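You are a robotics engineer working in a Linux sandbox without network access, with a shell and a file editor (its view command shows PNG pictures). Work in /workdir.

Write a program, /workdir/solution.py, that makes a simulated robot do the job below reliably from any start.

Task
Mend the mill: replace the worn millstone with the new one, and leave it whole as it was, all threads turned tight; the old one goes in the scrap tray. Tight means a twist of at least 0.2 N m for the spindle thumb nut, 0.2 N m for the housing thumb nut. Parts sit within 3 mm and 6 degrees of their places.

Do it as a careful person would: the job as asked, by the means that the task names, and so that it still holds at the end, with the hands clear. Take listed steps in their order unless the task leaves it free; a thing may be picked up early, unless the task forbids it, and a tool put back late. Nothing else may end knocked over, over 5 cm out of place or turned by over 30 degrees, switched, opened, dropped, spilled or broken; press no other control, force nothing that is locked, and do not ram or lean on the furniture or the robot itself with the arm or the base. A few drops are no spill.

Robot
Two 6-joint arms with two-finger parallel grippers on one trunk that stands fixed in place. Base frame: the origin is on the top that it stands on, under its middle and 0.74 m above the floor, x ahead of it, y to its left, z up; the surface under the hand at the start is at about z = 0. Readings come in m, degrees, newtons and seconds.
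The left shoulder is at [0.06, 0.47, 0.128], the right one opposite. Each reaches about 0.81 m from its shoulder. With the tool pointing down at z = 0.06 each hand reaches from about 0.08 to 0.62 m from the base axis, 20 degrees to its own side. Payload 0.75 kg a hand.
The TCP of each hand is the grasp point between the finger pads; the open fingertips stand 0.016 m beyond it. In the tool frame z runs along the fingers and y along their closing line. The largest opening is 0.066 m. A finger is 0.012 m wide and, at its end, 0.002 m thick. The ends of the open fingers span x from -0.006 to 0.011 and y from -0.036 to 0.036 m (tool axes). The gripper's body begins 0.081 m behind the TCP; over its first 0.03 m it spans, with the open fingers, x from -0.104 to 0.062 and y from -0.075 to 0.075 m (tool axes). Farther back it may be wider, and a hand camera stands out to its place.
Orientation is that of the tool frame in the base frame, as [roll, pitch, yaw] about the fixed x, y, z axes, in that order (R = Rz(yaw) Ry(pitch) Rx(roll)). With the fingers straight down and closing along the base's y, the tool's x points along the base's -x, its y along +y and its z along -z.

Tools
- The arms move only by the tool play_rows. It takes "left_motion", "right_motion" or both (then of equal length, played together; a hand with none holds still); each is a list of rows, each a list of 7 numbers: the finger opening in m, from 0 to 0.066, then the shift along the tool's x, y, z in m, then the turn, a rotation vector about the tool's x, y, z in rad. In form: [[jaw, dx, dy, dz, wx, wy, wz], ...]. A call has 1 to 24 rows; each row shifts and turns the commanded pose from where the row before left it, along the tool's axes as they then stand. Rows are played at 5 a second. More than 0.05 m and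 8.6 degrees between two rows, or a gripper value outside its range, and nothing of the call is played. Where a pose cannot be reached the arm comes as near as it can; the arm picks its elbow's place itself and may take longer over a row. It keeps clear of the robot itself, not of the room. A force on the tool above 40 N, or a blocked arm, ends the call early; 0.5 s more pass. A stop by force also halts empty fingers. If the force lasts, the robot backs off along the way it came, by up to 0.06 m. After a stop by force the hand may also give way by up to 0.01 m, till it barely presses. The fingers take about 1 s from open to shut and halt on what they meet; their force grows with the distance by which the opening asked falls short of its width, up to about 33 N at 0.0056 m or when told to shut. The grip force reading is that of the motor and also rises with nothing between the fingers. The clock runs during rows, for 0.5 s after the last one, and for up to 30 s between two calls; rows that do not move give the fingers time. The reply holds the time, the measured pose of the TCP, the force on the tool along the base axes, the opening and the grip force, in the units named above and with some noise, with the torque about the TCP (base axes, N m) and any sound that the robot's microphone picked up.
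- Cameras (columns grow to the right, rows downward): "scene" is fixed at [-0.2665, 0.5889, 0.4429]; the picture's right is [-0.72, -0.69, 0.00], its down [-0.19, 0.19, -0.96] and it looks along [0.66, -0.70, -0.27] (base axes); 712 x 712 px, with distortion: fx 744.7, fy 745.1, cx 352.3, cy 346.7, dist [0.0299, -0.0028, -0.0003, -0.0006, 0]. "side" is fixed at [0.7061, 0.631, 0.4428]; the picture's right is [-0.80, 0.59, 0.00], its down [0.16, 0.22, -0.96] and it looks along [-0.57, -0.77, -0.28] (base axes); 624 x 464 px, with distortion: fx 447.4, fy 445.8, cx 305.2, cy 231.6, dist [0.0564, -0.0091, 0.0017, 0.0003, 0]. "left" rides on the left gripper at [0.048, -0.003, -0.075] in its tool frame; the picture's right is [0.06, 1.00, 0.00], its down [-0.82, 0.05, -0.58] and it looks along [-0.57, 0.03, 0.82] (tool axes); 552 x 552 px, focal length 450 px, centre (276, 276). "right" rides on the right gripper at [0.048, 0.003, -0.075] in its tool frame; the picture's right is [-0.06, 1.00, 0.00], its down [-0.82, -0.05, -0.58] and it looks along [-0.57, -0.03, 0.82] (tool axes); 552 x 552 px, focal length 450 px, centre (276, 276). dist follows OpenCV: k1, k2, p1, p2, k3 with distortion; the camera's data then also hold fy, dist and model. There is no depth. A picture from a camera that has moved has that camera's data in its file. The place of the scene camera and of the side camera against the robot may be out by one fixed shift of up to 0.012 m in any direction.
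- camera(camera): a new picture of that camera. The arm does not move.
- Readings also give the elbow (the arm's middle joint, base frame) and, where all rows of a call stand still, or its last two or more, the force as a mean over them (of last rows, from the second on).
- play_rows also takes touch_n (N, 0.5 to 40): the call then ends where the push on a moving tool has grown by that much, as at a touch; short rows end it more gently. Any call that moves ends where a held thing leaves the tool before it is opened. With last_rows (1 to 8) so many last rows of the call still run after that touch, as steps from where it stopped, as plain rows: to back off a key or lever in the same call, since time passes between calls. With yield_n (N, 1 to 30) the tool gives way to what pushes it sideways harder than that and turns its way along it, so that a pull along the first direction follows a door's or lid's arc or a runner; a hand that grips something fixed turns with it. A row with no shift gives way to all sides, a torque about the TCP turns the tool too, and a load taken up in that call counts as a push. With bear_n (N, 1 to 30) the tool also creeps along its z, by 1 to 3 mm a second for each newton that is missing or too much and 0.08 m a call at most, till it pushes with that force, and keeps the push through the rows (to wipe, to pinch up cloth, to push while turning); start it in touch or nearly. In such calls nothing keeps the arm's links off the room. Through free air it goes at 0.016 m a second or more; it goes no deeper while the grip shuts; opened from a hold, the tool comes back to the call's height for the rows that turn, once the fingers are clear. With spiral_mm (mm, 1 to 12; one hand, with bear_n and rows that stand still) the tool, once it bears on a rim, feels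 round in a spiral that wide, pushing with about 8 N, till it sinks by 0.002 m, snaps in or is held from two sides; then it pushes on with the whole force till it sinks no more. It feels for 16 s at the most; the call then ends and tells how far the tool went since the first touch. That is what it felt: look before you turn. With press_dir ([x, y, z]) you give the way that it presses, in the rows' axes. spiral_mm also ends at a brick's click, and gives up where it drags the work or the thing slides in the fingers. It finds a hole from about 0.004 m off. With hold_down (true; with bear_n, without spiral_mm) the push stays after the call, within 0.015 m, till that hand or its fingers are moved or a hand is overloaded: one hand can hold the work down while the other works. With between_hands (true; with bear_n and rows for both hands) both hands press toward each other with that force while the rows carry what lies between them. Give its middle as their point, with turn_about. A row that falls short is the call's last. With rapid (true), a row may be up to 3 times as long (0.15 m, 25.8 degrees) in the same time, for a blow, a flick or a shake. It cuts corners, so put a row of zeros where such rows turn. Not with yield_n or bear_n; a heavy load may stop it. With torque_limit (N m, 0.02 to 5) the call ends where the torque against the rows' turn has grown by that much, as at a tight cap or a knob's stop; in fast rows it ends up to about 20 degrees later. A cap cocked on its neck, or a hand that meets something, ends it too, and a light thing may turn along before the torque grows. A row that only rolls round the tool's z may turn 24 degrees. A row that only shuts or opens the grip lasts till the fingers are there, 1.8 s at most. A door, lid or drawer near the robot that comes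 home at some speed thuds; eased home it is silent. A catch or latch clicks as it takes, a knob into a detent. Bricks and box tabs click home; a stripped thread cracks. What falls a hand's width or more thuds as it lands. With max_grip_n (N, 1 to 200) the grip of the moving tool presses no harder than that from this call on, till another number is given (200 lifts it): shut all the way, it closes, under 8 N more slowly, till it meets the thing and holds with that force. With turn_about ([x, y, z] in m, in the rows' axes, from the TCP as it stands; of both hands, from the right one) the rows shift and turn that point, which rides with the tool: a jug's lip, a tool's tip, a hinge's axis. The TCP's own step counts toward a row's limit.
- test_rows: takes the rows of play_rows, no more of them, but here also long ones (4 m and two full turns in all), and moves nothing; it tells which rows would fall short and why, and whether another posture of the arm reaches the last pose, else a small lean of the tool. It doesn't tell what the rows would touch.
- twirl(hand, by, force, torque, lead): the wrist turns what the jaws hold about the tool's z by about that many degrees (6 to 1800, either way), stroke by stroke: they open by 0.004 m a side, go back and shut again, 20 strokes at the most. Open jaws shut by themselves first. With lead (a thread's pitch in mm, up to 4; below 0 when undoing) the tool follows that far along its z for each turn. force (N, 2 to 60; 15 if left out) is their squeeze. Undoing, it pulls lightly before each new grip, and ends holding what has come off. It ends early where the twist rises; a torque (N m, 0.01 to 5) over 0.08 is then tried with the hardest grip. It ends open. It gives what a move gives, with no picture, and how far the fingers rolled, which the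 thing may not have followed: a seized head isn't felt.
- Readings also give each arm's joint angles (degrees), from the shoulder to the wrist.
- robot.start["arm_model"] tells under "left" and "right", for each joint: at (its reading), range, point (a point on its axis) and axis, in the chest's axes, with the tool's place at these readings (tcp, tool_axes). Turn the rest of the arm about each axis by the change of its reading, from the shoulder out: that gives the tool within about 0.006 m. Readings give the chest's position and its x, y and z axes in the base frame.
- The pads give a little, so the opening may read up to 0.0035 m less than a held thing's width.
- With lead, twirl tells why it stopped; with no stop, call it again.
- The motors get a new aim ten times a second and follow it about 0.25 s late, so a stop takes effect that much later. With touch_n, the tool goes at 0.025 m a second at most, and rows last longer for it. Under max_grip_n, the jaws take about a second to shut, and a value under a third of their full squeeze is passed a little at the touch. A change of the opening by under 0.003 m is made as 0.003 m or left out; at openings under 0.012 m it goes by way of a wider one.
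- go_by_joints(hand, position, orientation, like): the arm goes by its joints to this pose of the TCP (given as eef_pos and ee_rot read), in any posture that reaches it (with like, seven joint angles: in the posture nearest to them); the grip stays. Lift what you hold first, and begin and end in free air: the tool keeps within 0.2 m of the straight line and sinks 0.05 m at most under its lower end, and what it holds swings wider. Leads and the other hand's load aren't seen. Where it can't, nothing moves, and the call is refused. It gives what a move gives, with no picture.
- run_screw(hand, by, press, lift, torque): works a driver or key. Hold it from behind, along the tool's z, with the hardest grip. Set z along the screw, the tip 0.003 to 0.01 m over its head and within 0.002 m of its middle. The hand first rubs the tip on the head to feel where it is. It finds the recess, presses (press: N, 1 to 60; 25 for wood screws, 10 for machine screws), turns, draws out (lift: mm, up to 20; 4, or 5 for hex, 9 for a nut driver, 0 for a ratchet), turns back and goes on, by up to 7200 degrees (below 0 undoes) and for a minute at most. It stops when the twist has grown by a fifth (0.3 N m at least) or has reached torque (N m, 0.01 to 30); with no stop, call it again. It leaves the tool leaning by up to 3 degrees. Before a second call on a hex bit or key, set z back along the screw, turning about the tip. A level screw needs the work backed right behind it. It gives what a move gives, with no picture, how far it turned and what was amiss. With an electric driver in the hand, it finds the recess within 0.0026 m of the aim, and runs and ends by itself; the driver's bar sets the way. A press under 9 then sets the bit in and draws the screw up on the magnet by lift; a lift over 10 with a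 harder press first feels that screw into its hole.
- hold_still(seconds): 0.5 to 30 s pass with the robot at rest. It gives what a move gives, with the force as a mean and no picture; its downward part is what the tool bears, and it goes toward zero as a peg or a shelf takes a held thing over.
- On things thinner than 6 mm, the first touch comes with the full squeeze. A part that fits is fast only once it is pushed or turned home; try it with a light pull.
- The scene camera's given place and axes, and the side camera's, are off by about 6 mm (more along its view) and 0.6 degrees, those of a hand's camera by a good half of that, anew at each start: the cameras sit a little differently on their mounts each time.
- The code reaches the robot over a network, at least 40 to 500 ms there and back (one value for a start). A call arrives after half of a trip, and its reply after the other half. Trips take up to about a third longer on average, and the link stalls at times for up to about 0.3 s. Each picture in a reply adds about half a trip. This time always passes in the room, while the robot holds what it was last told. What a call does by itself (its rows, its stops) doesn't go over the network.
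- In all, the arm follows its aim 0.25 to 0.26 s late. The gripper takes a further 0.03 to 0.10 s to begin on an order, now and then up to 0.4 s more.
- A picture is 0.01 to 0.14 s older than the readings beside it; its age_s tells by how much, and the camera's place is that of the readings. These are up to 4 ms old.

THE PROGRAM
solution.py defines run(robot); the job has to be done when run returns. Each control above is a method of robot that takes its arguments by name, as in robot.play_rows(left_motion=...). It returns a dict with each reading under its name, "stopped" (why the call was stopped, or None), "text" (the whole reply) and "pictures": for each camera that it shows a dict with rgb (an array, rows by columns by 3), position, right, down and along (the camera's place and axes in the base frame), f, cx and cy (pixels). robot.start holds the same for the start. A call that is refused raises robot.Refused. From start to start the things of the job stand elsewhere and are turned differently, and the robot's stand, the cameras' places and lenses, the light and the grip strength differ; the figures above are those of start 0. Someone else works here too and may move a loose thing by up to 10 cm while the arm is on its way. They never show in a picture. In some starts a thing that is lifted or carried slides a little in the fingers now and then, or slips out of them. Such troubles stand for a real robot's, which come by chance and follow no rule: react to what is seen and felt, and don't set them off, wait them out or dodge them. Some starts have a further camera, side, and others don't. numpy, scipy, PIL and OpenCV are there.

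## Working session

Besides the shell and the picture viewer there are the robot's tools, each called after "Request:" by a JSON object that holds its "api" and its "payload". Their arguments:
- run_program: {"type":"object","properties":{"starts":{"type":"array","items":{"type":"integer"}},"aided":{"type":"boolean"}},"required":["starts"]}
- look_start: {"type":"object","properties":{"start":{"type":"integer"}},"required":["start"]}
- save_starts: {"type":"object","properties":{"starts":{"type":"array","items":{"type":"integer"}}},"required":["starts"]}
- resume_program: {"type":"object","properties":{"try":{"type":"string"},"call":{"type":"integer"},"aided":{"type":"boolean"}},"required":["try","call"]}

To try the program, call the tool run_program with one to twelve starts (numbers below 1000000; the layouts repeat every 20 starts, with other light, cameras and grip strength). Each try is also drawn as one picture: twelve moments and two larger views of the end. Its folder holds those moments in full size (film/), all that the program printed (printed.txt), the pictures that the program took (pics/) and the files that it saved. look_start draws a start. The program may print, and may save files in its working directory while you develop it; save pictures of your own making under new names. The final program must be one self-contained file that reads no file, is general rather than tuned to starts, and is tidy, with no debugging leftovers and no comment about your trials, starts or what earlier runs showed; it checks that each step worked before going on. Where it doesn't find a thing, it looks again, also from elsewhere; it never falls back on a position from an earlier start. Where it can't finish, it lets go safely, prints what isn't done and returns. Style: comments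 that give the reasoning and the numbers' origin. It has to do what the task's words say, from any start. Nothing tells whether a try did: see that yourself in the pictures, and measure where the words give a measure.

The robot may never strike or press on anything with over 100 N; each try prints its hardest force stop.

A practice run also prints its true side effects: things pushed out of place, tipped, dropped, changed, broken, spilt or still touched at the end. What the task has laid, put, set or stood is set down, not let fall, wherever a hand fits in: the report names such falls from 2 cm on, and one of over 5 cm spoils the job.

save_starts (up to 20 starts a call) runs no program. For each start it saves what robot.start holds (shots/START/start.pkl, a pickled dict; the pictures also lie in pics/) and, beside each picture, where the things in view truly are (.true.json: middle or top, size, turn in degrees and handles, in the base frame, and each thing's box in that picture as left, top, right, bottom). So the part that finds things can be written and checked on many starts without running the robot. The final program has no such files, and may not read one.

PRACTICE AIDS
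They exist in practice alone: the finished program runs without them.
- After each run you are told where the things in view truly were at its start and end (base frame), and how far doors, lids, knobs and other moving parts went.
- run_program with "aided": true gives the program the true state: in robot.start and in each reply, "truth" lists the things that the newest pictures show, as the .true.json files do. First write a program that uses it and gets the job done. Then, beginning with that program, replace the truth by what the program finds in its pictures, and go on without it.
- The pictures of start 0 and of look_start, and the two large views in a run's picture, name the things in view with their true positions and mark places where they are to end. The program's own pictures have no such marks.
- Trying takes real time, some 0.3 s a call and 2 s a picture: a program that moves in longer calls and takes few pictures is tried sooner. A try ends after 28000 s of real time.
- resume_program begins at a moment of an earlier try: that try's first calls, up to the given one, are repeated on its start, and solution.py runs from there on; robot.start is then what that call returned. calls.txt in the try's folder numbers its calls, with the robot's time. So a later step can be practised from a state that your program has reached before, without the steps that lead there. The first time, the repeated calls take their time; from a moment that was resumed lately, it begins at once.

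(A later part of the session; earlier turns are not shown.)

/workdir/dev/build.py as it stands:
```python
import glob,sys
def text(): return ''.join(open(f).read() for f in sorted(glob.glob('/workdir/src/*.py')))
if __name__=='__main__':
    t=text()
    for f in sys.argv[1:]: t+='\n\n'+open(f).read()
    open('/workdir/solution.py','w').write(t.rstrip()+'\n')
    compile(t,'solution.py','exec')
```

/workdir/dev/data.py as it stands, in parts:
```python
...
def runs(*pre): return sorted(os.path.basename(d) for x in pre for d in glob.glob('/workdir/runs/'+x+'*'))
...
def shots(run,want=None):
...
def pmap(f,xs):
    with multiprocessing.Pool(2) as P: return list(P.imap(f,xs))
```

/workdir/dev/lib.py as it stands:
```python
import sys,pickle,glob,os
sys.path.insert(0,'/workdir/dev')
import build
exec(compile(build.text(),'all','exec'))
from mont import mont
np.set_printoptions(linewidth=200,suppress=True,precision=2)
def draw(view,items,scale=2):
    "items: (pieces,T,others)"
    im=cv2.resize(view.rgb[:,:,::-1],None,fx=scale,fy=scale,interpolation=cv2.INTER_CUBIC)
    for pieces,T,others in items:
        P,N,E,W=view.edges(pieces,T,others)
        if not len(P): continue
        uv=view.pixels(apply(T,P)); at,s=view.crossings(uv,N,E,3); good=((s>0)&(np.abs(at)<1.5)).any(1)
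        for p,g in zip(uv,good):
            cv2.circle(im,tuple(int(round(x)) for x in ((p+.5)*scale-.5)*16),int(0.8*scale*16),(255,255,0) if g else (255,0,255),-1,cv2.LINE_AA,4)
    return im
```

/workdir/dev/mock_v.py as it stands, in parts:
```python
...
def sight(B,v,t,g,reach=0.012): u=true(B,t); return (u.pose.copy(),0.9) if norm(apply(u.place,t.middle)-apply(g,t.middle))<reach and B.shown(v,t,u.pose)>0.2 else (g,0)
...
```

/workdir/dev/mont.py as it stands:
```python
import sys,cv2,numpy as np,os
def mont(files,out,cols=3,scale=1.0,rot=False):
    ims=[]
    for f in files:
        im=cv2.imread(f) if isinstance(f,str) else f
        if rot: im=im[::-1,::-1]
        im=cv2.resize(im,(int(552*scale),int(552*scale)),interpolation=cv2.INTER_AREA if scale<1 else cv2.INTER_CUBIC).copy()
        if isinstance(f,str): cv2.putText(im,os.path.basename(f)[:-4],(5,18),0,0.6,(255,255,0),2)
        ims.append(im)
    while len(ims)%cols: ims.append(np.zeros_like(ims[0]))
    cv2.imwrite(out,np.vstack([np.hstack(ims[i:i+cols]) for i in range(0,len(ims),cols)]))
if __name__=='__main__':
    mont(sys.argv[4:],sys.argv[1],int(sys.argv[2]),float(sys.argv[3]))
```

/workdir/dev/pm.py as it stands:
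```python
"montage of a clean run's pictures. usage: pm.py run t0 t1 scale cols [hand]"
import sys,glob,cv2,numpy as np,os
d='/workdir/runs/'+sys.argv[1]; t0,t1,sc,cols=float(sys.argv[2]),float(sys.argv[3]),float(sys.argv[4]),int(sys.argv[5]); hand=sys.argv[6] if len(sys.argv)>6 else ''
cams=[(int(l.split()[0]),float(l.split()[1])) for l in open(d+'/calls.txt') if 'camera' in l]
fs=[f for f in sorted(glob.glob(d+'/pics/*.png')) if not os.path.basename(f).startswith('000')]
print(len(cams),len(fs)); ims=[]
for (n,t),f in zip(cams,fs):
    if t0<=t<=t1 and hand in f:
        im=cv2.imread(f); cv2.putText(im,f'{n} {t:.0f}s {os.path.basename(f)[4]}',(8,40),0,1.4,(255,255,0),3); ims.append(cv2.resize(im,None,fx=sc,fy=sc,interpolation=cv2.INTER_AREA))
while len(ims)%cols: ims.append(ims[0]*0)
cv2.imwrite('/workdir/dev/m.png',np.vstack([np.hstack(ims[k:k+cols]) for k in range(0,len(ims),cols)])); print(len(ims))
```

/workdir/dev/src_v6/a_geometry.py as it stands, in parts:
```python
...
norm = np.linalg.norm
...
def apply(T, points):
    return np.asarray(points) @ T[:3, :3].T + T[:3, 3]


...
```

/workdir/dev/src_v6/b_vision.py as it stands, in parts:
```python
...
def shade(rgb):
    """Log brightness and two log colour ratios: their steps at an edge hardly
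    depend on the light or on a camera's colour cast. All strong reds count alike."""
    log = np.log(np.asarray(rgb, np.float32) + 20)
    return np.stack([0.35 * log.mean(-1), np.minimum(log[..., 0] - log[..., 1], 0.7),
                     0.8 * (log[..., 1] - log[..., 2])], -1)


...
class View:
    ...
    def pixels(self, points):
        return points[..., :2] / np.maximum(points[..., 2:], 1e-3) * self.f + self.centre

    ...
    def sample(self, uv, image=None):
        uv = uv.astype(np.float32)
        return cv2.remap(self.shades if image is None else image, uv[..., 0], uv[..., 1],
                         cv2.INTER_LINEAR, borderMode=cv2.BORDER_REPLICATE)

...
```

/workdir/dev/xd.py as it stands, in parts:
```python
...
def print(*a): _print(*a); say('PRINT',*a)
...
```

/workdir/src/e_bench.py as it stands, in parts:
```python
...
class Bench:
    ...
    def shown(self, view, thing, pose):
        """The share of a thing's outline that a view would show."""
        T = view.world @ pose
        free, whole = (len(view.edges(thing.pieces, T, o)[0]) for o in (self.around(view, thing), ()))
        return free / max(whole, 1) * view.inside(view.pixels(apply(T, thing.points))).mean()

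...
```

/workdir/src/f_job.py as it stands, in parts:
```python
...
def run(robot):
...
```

View /workdir/dev/m.png

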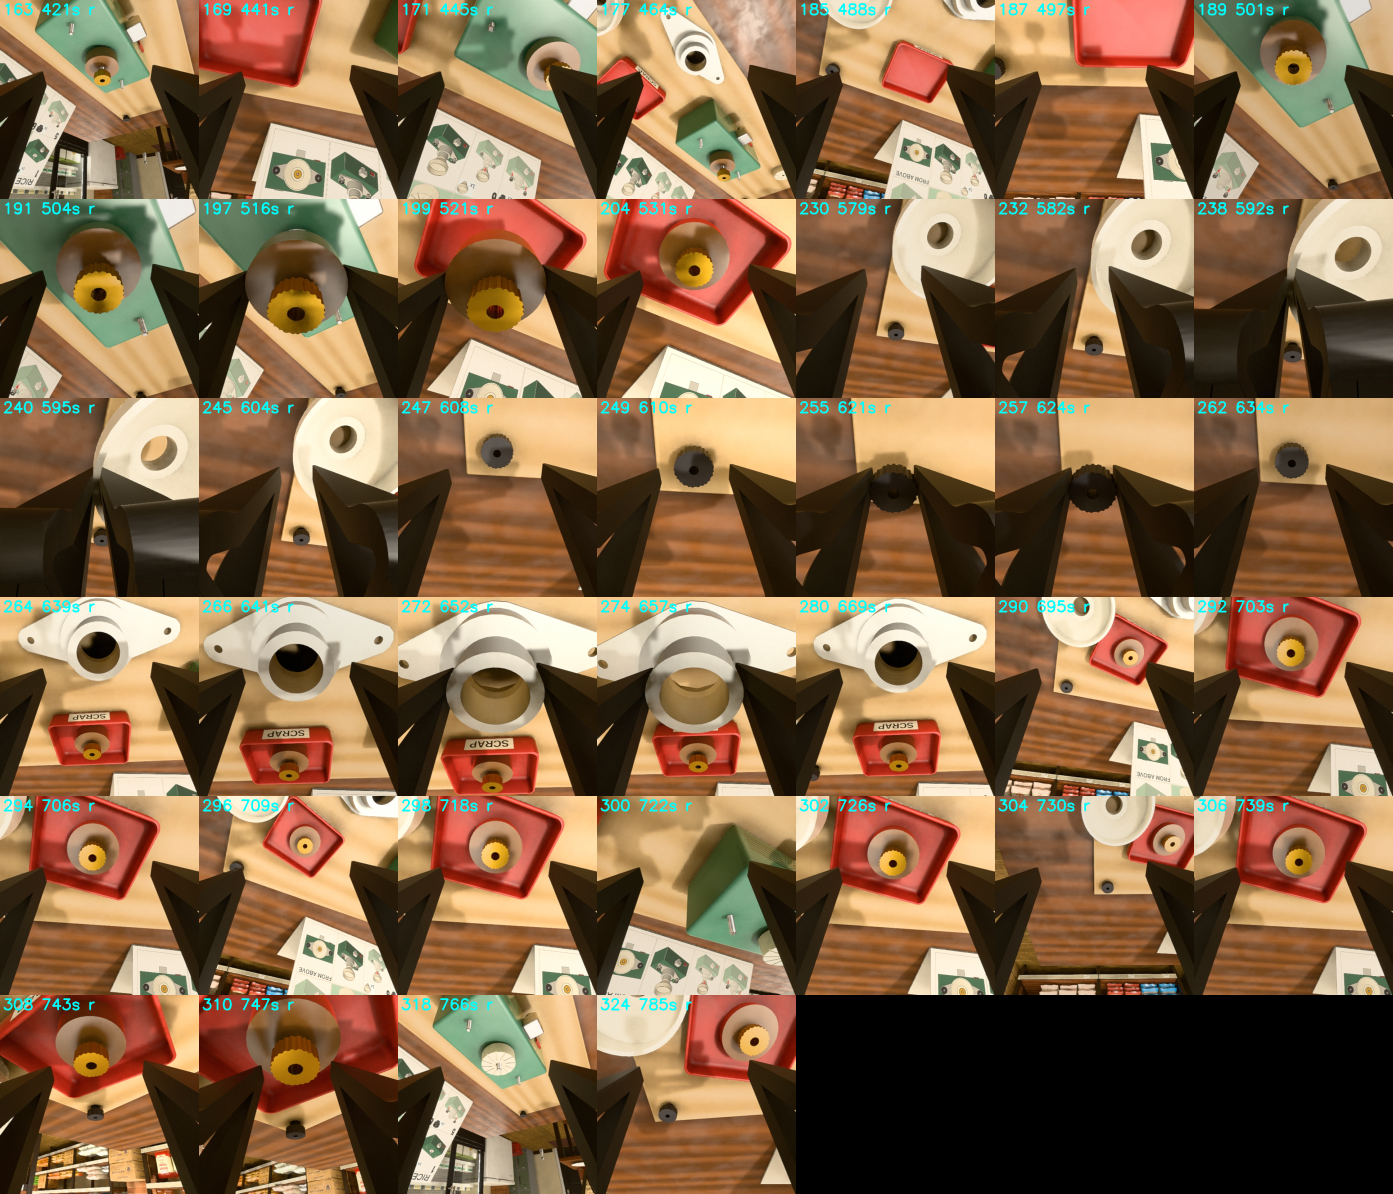

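```bash
cd /workdir; python3 dev/pm.py 018_start122 395 490 0.45 5; cp dev/m.png dev/m1.png; python3 dev/pm.py 018_start122 786 1240 0.3 9 right; sed -n '140,165p;280,290p' runs/018_start122/calls.txt | tr '\n' ';'; echo; grep -H 'slipped\|not in the fingers' runs/01[0-8]*/printed.txt; for d in runs/01[0-7]*; do grep -H -B3 'left the tool' $d/log.txt 2>/dev/null | cut -c1-190; done | head -60
```

```text
188 188
10
188 188
72
140 346.3 s play_rows;141 350.5 s play_rows;142 354.6 s play_rows;143 356.0 s play_rows;144 360.0 s play_rows;145 364.9 s play_rows;146 369.1 s play_rows;147 374.0 s play_rows;148 378.1 s play_rows;149 382.9 s play_rows;150 387.2 s play_rows;151 391.2 s play_rows;152 395.4 s play_rows;153 397.0 s play_rows;154 398.9 s play_rows;155 400.7 s play_rows;156 402.9 s play_rows;157 405.8 s play_rows;158 409.4 s play_rows;159 413.1 s play_rows;160 413.4 s camera;161 417.3 s play_rows;162 420.8 s play_rows;163 421.0 s camera;164 424.7 s play_rows;165 427.8 s play_rows;280 668.6 s camera;281 672.9 s play_rows;282 674.5 s play_rows;283 678.2 s play_rows;284 679.8 s play_rows;285 683.9 s play_rows;286 688.3 s play_rows;287 689.8 s play_rows;288 691.8 s play_rows;289 695.1 s play_rows;290 695.4 s camera;
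runs/011_start41/printed.txt:Trouble: the new stone slipped out of the fingers.
runs/012_start57/printed.txt:Trouble: the worn stone slipped out of the fingers.
runs/012_start63/printed.txt:Trouble: the housing slipped out of the fingers.
runs/012_start65/printed.txt:Trouble: the funnel is not in the fingers.
runs/014_start100/printed.txt:Trouble: the spindle nut slipped out of the fingers.
runs/014_start100/printed.txt:Trouble: the worn stone slipped out of the fingers.
runs/017_start95/printed.txt:Trouble: the housing slipped out of the fingers.
runs/018_start122/printed.txt:Trouble: the spindle nut slipped out of the fingers.
runs/011_start41/log.txt-[179 396s r753] go l [-138.  185.   40.] err [-0.7  1.8  0.2  0.1 -0.1 -0.2] F [0.2, 1.0, -6.3] 0.0538 L  
runs/011_start41/log.txt-[180 398s r755] go l [-138.  185.   46.] err [-1.4  2.6 -0.6  0.2  0.1 -0.1] F [0.6, 0.4, -6.3] 0.0538 L  
runs/011_start41/log.txt-[181 398s r756] look l True 0.96 46 [ 0.   0.1 -0.1  0.   0.   0. ] new stone 0.97 [-0.5  0.2 -0.9  0.  -0.   0.2] at [-139.1  187.4   25.9] tilt [ 0.2 -0.3] [([0.17
runs/011_start41/log.txt:[182 400s r759] play_rows {} | stopped in row 6 (left hand): the held thing left the tool; the commanded pose is now the measured one
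runs/012_start56/log.txt-[242 508s r895] roll r -165 -> -164.4 [ -0.2   0.1 144.2] F [5.9, 9.4, 2.5] M -0.05 0.0357 0.1 
runs/012_start56/log.txt-[243 512s r906] roll r 165 -> 164.2 [ -0.4   0.5 143.2] F [-1.0, -0.6, -2.4] M 0.12 0.0258 32.6 
runs/012_start56/log.txt-[244 516s r911] roll r -165 -> -164.2 [ -0.6  -0.8 143.8] F [2.8, 4.5, 0.4] M -0.05 0.0357 0.1 
runs/012_start56/log.txt:[246 528s r947] play_rows {'torque_limit': 0.2} | stopped in row 13 (right hand): the held thing left the tool; the commanded pose is now the measured one
runs/012_start56/log.txt:[246 528s r947] roll r 165 -> 112.9 [-15.3  13.6 144.6] F [4.2, 6.3, 2.8] M -0.06 0.0 25.3 stopped in row 13 (right hand): the held thing left the tool
runs/012_start57/log.txt-[160 367s r680] go r [ -1.   0. 129.] err [-0.4 -0.4 -1.6 -0.2  0.2 -0.1] F [0.3, -2.2, -6.0] 0.0552 L vs seat [-1.2 -0.1  5.6] 
runs/012_start57/log.txt-[161 370s r685] go r [ -1.   0. 162.] err [-0.7 -0.3  0.1 -0.2  0.2 -0.3] F [-5.9, -11.7, -4.9] 0.0552 L vs seat [-1.5 -0.  40.3] 
runs/012_start57/log.txt-[162 370s r686] look r True 0.88 110 [ 0.2  0.  -0.2  0.   0.  -0. ] worn stone 0.77 [-0.4 -0.1  0.7 -0.  -0.4 -0.1] at [ -1.    0.5 142.6] tilt [-0.1 -0.1] [([0.314
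runs/012_start57/log.txt:[163 374s r691] play_rows {} | heard: thud / stopped in row 11 (right hand): the held thing left the tool; the commanded pose is now the measured one
runs/012_start59/log.txt-[229 515s r943] roll l 165 -> 164.4 [ -1.1   0.6 146.6] F [1.9, -0.3, -1.5] M 0.11 0.0258 33.1 
runs/012_start59/log.txt-[230 518s r948] roll l -165 -> -164.1 [ -0.6   0.1 147.4] F [5.4, -9.1, 0.7] M -0.05 0.0357 0.1 
runs/012_start59/log.txt-[231 520s r949] go l [  0.   0. 144.] err [-0.8 -0.9  1.1 -0.3 -0.  -0.2] F [-0.3, -1.9, 3.5] 0.0357   
runs/012_start59/log.txt:[233 531s r982] play_rows {'torque_limit': 0.2} | stopped in row 14 (left hand): the held thing left the tool; the commanded pose is now the measured one
runs/012_start59/log.txt:[233 531s r982] roll l 165 -> 120.4 [ 18.5   5.1 144.7] F [-0.8, 1.7, -0.2] M -0.05 0.0 26.0 stopped in row 14 (left hand): the held thing left the tool;
runs/012_start63/log.txt-[264 534s r994] go r [ -89. -210.   77.] err [-0.7 -1.5 -0.8 -0.6  0.3 -0.1] F [-0.7, -0.2, -6.9] 0.0481 L  
runs/012_start63/log.txt-[265 536s r997] go r [ -89. -210.   83.] err [-0.3 -1.1  1.5 -0.1  0.   0.1] F [0.0, 1.1, -4.8] 0.0481 L  
runs/012_start63/log.txt-[266 536s r998] look r True 0.93 64 [ 0.2 -0.2 -0.1 -0.  -0.   0. ] housing 0.96 [ 0.4  0.1 14.  -0.  -0.1  0.5] at [ -89.8 -212.3   13. ] tilt [ 0.  -0.1] [([0.225,
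runs/012_start63/log.txt:[267 538s r1004] play_rows {} | stopped in row 2 (right hand): the held thing left the tool; the commanded pose is now the measured one
runs/014_start100/log.txt-[142 333s r721] go l [ -0.   0. 162.] err [-0.4  0.7 -1.6  0.2  0.1 -0. ] F [0.8, 0.0, -5.1] 0.0253 L vs seat [-0.8  1.1 15.3] 
runs/014_start100/log.txt-[143 334s r723] go l [ -0.   0. 168.] err [-0.1  0.7 -0.3  0.1  0.   0. ] F [-0.6, 0.6, -3.9] 0.0253 L vs seat [-0.5  1.1 22.1] 
runs/014_start100/log.txt-[144 336s r726] roll l 0 -> -0.7 [ -0.5   0.1 168.7] F [1.4, -1.0, -2.6] M 0.07 0.0253 32.8 
runs/014_start100/log.txt:[145 340s r733] play_rows {} | heard: thud / stopped in row 12 (left hand): the held thing left the tool; the commanded pose is now the measured one
--
runs/014_start100/log.txt-[215 450s r914] go r [ -80. -391.   40.] err [-1.2 -0.8  0.8 -0.1  0.3  0.1] F [-0.2, -0.3, -6.4] 0.055 L  
runs/014_start100/log.txt-[216 452s r916] go r [ -80. -391.   46.] err [-0.8 -0.9  1.  -0.1  0.2 -0.1] F [1.2, -0.2, -5.7] 0.055 L  
runs/014_start100/log.txt-[217 452s r917] look r False 0.0 0 [0. 0. 0. 0. 0. 0.] worn stone 0.99 [ 0.2  0.1 -0.3 -0.  -0.2 -0.1] at [ -80.1 -391.1   27.6] tilt [ 0.2 -0.1] [([0.235, -0.326, 
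runs/014_start100/log.txt:[218 455s r922] play_rows {} | stopped in row 9 (right hand): the held thing left the tool; the commanded pose is now the measured one
runs/017_start95/log.txt-[150 461s r842] go r [ -1.  -0. 165.] err [-0.4 -0.6 -4.1 -0.   0.5 -0. ] F [1.9, 3.2, -5.3] 0.0496 L vs seat [-1.7 -0.4  3.8] 
runs/017_start95/log.txt-[151 463s r848] go r [ -1.  -0. 188.] err [ 0.1 -2.4 -0.8 -0.4  0.3  0. ] F [-5.5, -11.9, -7.1] 0.0496 L vs seat [-1.  -2.6 30.1] 
runs/017_start95/log.txt-[152 463s r849] look r False 0.0 0 [ 0. -0. -0.  0.  0. -0.] housing 0.94 [-1.  -0.3 -1.1  0.3 -0.5  0.2] at [  0.1  -2.9 130.2] tilt [-0.1  0.2] [([0.315, -0.038, 0
runs/017_start95/log.txt:[153 471s r861] play_rows {} | stopped in row 20 (right hand): the held thing left the tool; the commanded pose is now the measured one
```

View /workdir/dev/m1.png

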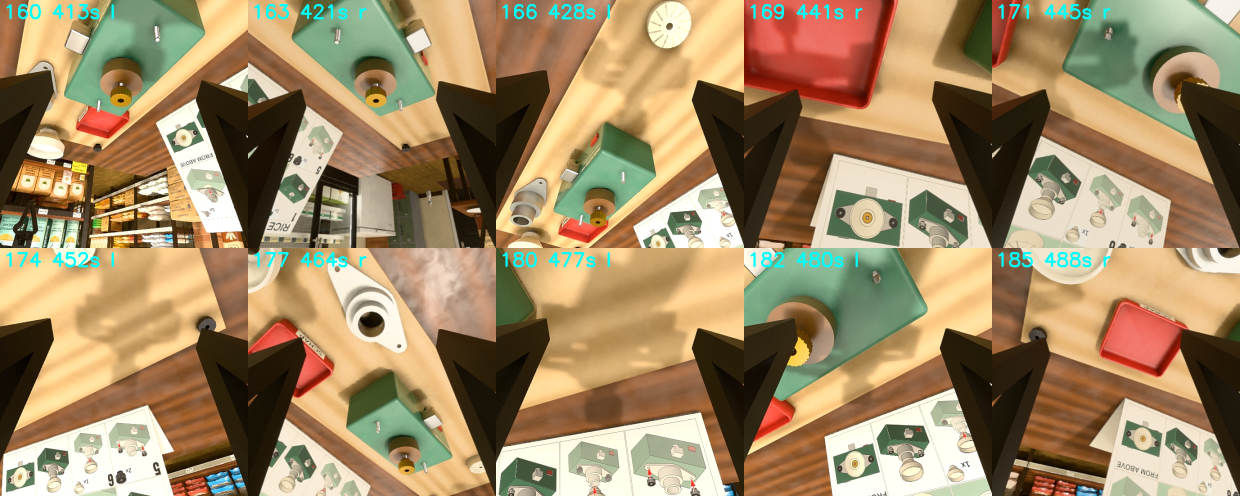

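View /workdir/dev/m.png

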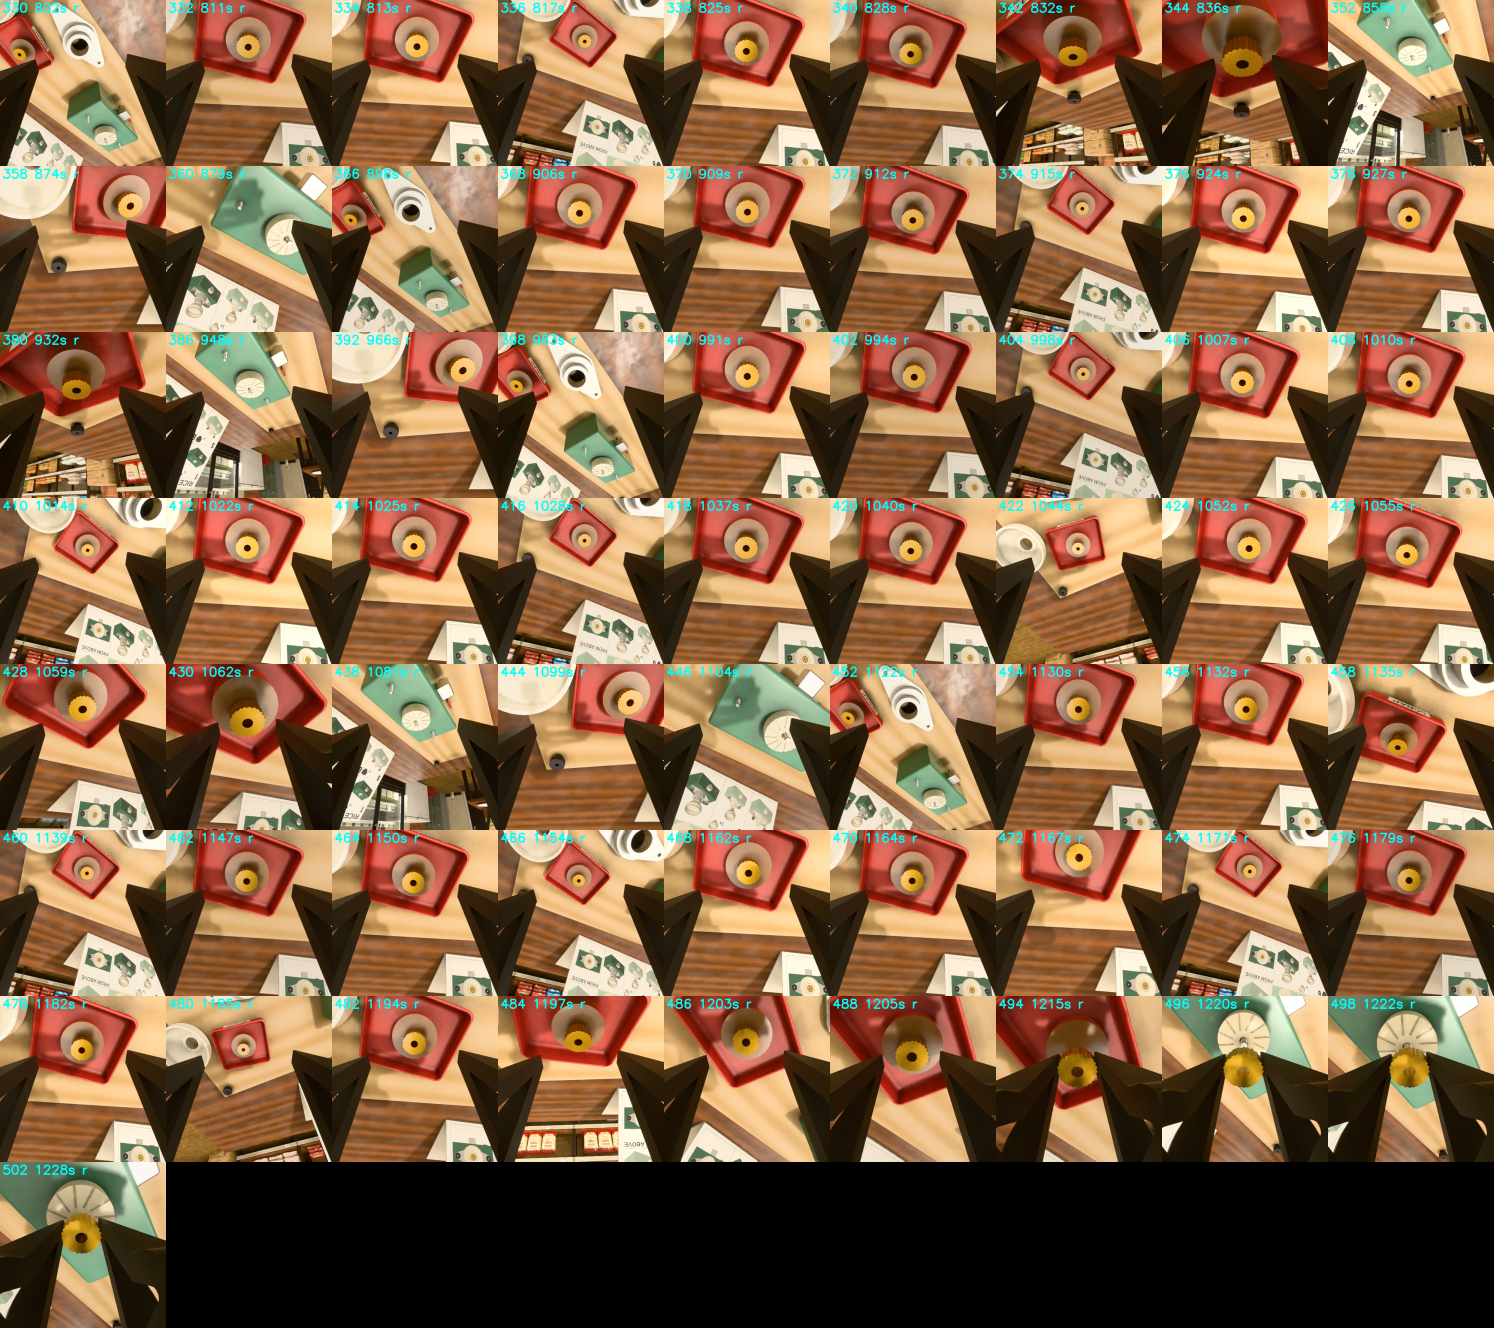

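```bash
cd /workdir; python3 dev/pm.py 018_start131 335 470 0.4 6 right; cp dev/m.png dev/m1.png; grep -h 'sight spindle nut' runs/01[67]*/log.txt | sed 's/.*nut//' | awk '{print}' | python3 -c "
import sys,re
import numpy as np
good=[];bad=[]
for l in sys.stdin:
    m=re.match(r'\s*\[(.*?)\] \S+ tilt (\d+) share (\S+) ?(.*)',l); p=np.array(m[1].split(),float); sh=float(m[3])
    if m[4].strip():
        t=eval(m[4])[0][0]; e=min(np.hypot(p[0]/1e3+0.315-t[0],p[1]/1e3+y-t[1]) for y in (0.065,-0.035))
    else: e=1
    (good if e<0.02 else bad).append(sh)
print('true',sorted(good)); print('false',sorted(bad))
"
```

```text
91 91
12
true [0.55, 0.57, 0.62, 0.68, 0.74, 0.75, 0.75, 0.76, 0.77, 0.77, 0.78, 0.78, 0.8, 0.81, 0.81, 0.82, 0.82, 0.82, 0.82, 0.82, 0.83, 0.83, 0.83, 0.84, 0.84, 0.85, 0.85, 0.85, 0.85, 0.85, 0.85, 0.86, 0.86, 0.86, 0.86, 0.86, 0.86, 0.86, 0.86, 0.87, 0.87, 0.87, 0.87, 0.88, 0.88, 0.88, 0.88, 0.88, 0.88, 0.88, 0.88, 0.88, 0.89, 0.89, 0.89, 0.89, 0.89, 0.89, 0.89, 0.9, 0.9, 0.9, 0.9, 0.9, 0.9, 0.9, 0.9, 0.91, 0.91, 0.91, 0.91, 0.91, 0.91, 0.91, 0.91, 0.91, 0.91, 0.91, 0.91, 0.92, 0.92, 0.92, 0.92, 0.92, 0.92, 0.92, 0.92, 0.92, 0.92, 0.92, 0.92, 0.92, 0.93, 0.93, 0.93, 0.93, 0.94, 0.94, 0.94, 0.94, 0.94, 0.94, 0.94, 0.94, 0.95, 0.95, 0.95, 0.95, 0.95, 0.95, 0.96, 0.96, 0.96, 0.96, 0.96, 0.96, 0.96, 0.96, 0.96, 0.97, 0.97, 0.97, 0.97, 0.97, 0.97, 0.97, 0.98, 0.98, 0.99, 0.99, 1.0, 1.0, 1.0, 1.0, 1.0]
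false [0.0, 0.0, 0.0, 0.0, 0.0, 0.0, 0.0, 0.0, 0.0, 0.0, 0.0, 0.0, 0.0, 0.0, 0.0, 0.12, 0.16, 0.16, 0.16, 0.18, 0.19, 0.23, 0.24, 0.24, 0.27, 0.27, 0.27, 0.28, 0.29, 0.3, 0.32, 0.33, 0.33, 0.34, 0.34, 0.35, 0.36, 0.36, 0.4, 0.45, 0.52, 0.53, 0.61, 0.64, 0.64, 0.64, 0.66, 0.69, 0.69, 0.7, 0.76, 0.78, 0.83, 0.91, 1.0]
```

View /workdir/dev/m1.png

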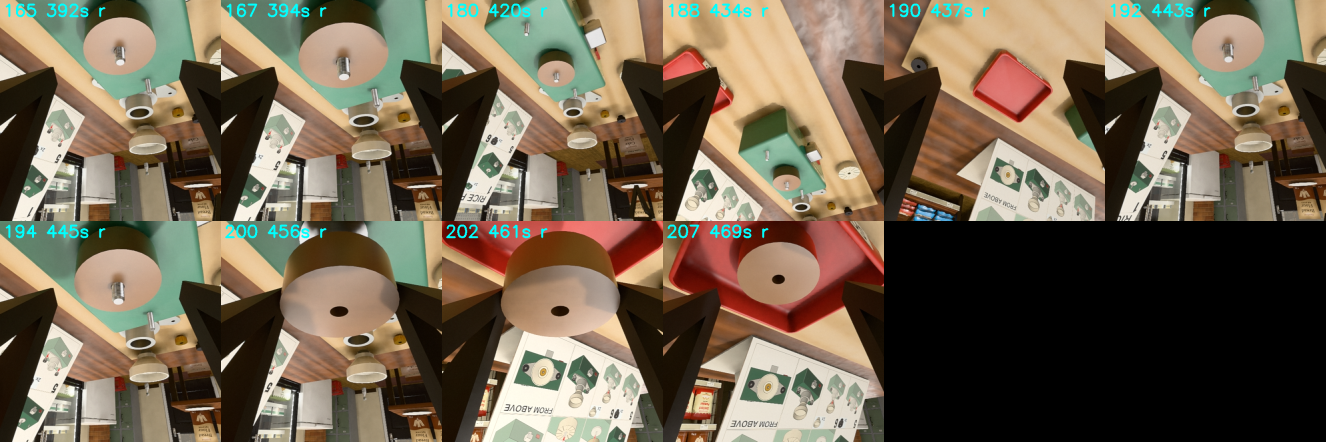

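```bash
cd /workdir/dev; export OMP_NUM_THREADS=1; cat > t49.py <<'E'
from data import *
def one(run):
    out=[]
    for n,B,v,T in shots(run):
        c=T.get('spindle thumb nut')
        t=B.spindle_nut
        if not c or not t.lying: continue
        if norm(apply(t.pose,t.middle)-c[0][0])>0.015 or B.shown(v,t,t.pose)<0.8: continue
        d=norm(apply(v.world,c[0][0]))
        if d>0.4: continue
        P,sh=B.sight(v,t,t.pose)
        if sh<0.5: continue
        pts=np.vstack([t.middle+k*(t.points-t.middle) for k in (0.5,0.85)])
        s=v.sample(v.pixels(apply(v.world@P,pts))[None])[0]
        ring=v.sample(v.pixels(apply(v.world@P,t.middle+2.5*(t.points-t.middle)*(1,1,0)))[None])[0]
        out.append((run[-2:],n,round(d,2),round(sh,2),np.percentile(s[:,2],[50,75,90]).round(2),round(float(np.median(ring[:,2])),2),np.percentile(v.shades[...,2],[50,90,99]).round(2)))
    out.sort(key=lambda o:o[4][2]); return len(out),out[:3]
for n,o in pmap(one,runs('017')):
    for x in o: print(n,*x)
E
timeout 570 python3 t49.py
```

```text
7 87 274 0.14 0.86 [0.2  0.9  1.02] 0.26 [0.27 0.41 0.51]
7 87 276 0.15 0.97 [1.17 1.21 1.23] 0.32 [0.3  0.46 1.17]
7 87 278 0.12 0.9 [1.15 1.21 1.23] 0.36 [0.32 0.52 1.2 ]
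4 88 232 0.34 0.9 [0.31 0.46 0.78] 0.22 [0.18 0.31 0.49]
4 88 271 0.14 0.88 [0.8  0.9  0.92] 0.21 [0.22 0.38 0.8 ]
4 88 184 0.13 0.95 [1.06 1.13 1.16] 0.24 [0.24 0.4  1.08]
4 89 210 0.35 1.0 [1.02 1.06 1.1 ] 0.31 [0.29 0.46 0.75]
4 89 235 0.17 0.97 [1.09 1.13 1.17] 0.42 [0.32 0.5  1.05]
4 89 257 0.15 0.95 [1.1  1.19 1.22] 0.48 [0.34 0.55 1.18]
3 90 228 0.15 0.92 [0.88 0.95 0.98] 0.21 [0.22 0.37 0.85]
3 90 185 0.14 0.92 [1.01 1.07 1.1 ] 0.21 [0.23 0.38 0.98]
3 90 230 0.13 0.91 [1.1  1.16 1.18] 0.23 [0.23 0.39 1.11]
3 91 201 0.13 0.92 [1.08 1.14 1.15] 0.39 [0.32 0.46 1.1 ]
3 91 249 0.14 0.91 [1.04 1.12 1.16] 0.38 [0.31 0.45 1.07]
3 91 251 0.11 0.92 [1.04 1.14 1.17] 0.41 [0.35 0.49 1.14]
3 93 242 0.14 0.89 [1.09 1.13 1.16] 0.34 [0.32 0.5  1.11]
3 93 187 0.13 0.95 [1.12 1.15 1.18] 0.37 [0.32 0.5  1.13]
3 93 244 0.12 0.97 [1.16 1.19 1.22] 0.4 [0.34 0.51 1.18]
3 94 189 0.14 0.84 [0.67 0.88 0.94] 0.25 [0.25 0.39 0.82]
3 94 236 0.15 0.85 [0.8  0.96 0.99] 0.24 [0.23 0.37 0.87]
3 94 238 0.12 0.87 [0.98 1.06 1.1 ] 0.27 [0.26 0.42 1.04]
7 95 218 0.31 0.97 [0.76 1.   1.1 ] 0.45 [0.27 0.43 0.63]
7 95 309 0.14 0.93 [1.04 1.09 1.1 ] 0.32 [0.33 0.49 1.08]
7 95 307 0.13 0.91 [1.06 1.13 1.16] 0.41 [0.36 0.48 1.04]
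6 97 227 0.12 0.81 [0.96 0.98 1.06] 0.54 [0.39 0.59 0.99]
6 97 225 0.15 0.98 [1.09 1.14 1.19] 0.44 [0.36 0.53 1.14]
6 97 242 0.13 0.9 [1.11 1.16 1.2 ] 0.38 [0.37 0.55 1.18]
```

```bash
cd /workdir/dev; export OMP_NUM_THREADS=1; cat > cl.py <<'E'
"pictures of a clean run by call number"
from lib import *
import json
from PIL import Image
def pics(run):
    d='/workdir/runs/'+run
    cams=[int(l.split()[0]) for l in open(d+'/calls.txt') if 'camera' in l]
    fs=[f for f in sorted(glob.glob(d+'/pics/*.png')) if not os.path.basename(f).startswith('000')]
    return dict(zip(cams,fs))
def load(f):
    j=json.load(open(f[:-3]+'json')); j['rgb']=np.array(Image.open(f).convert('RGB')); return j
E
python3 - <<'E'
from cl import *
P=pics('018_start122'); ims=[]
print({k:v for k,v in load(P[292]).items() if k!='rgb'})
for n in (187,292,294,304,324,368,412,462):
    j=load(P[n]); s=shade(cv2.GaussianBlur(j['rgb'].astype(np.float32),(0,0),0.8)); im=j['rgb'][...,::-1].copy(); im[s[...,2]>0.7]=(255,0,0); ims.append(cv2.resize(im,None,fx=0.5,fy=0.5,interpolation=cv2.INTER_AREA))
cv2.imwrite('m.png',np.vstack([np.hstack(ims[:4]),np.hstack(ims[4:])]))
E
```

```text
{'position': [0.286, -0.3208, 0.2052], 'right': [-0.1068, 0.9942, -0.0112], 'down': [0.8006, 0.0927, 0.592], 'along': [0.5897, 0.0542, -0.8059], 'f': 449.9, 'cx': 276.0, 'cy': 276.0, 'age_s': 0.024}
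```

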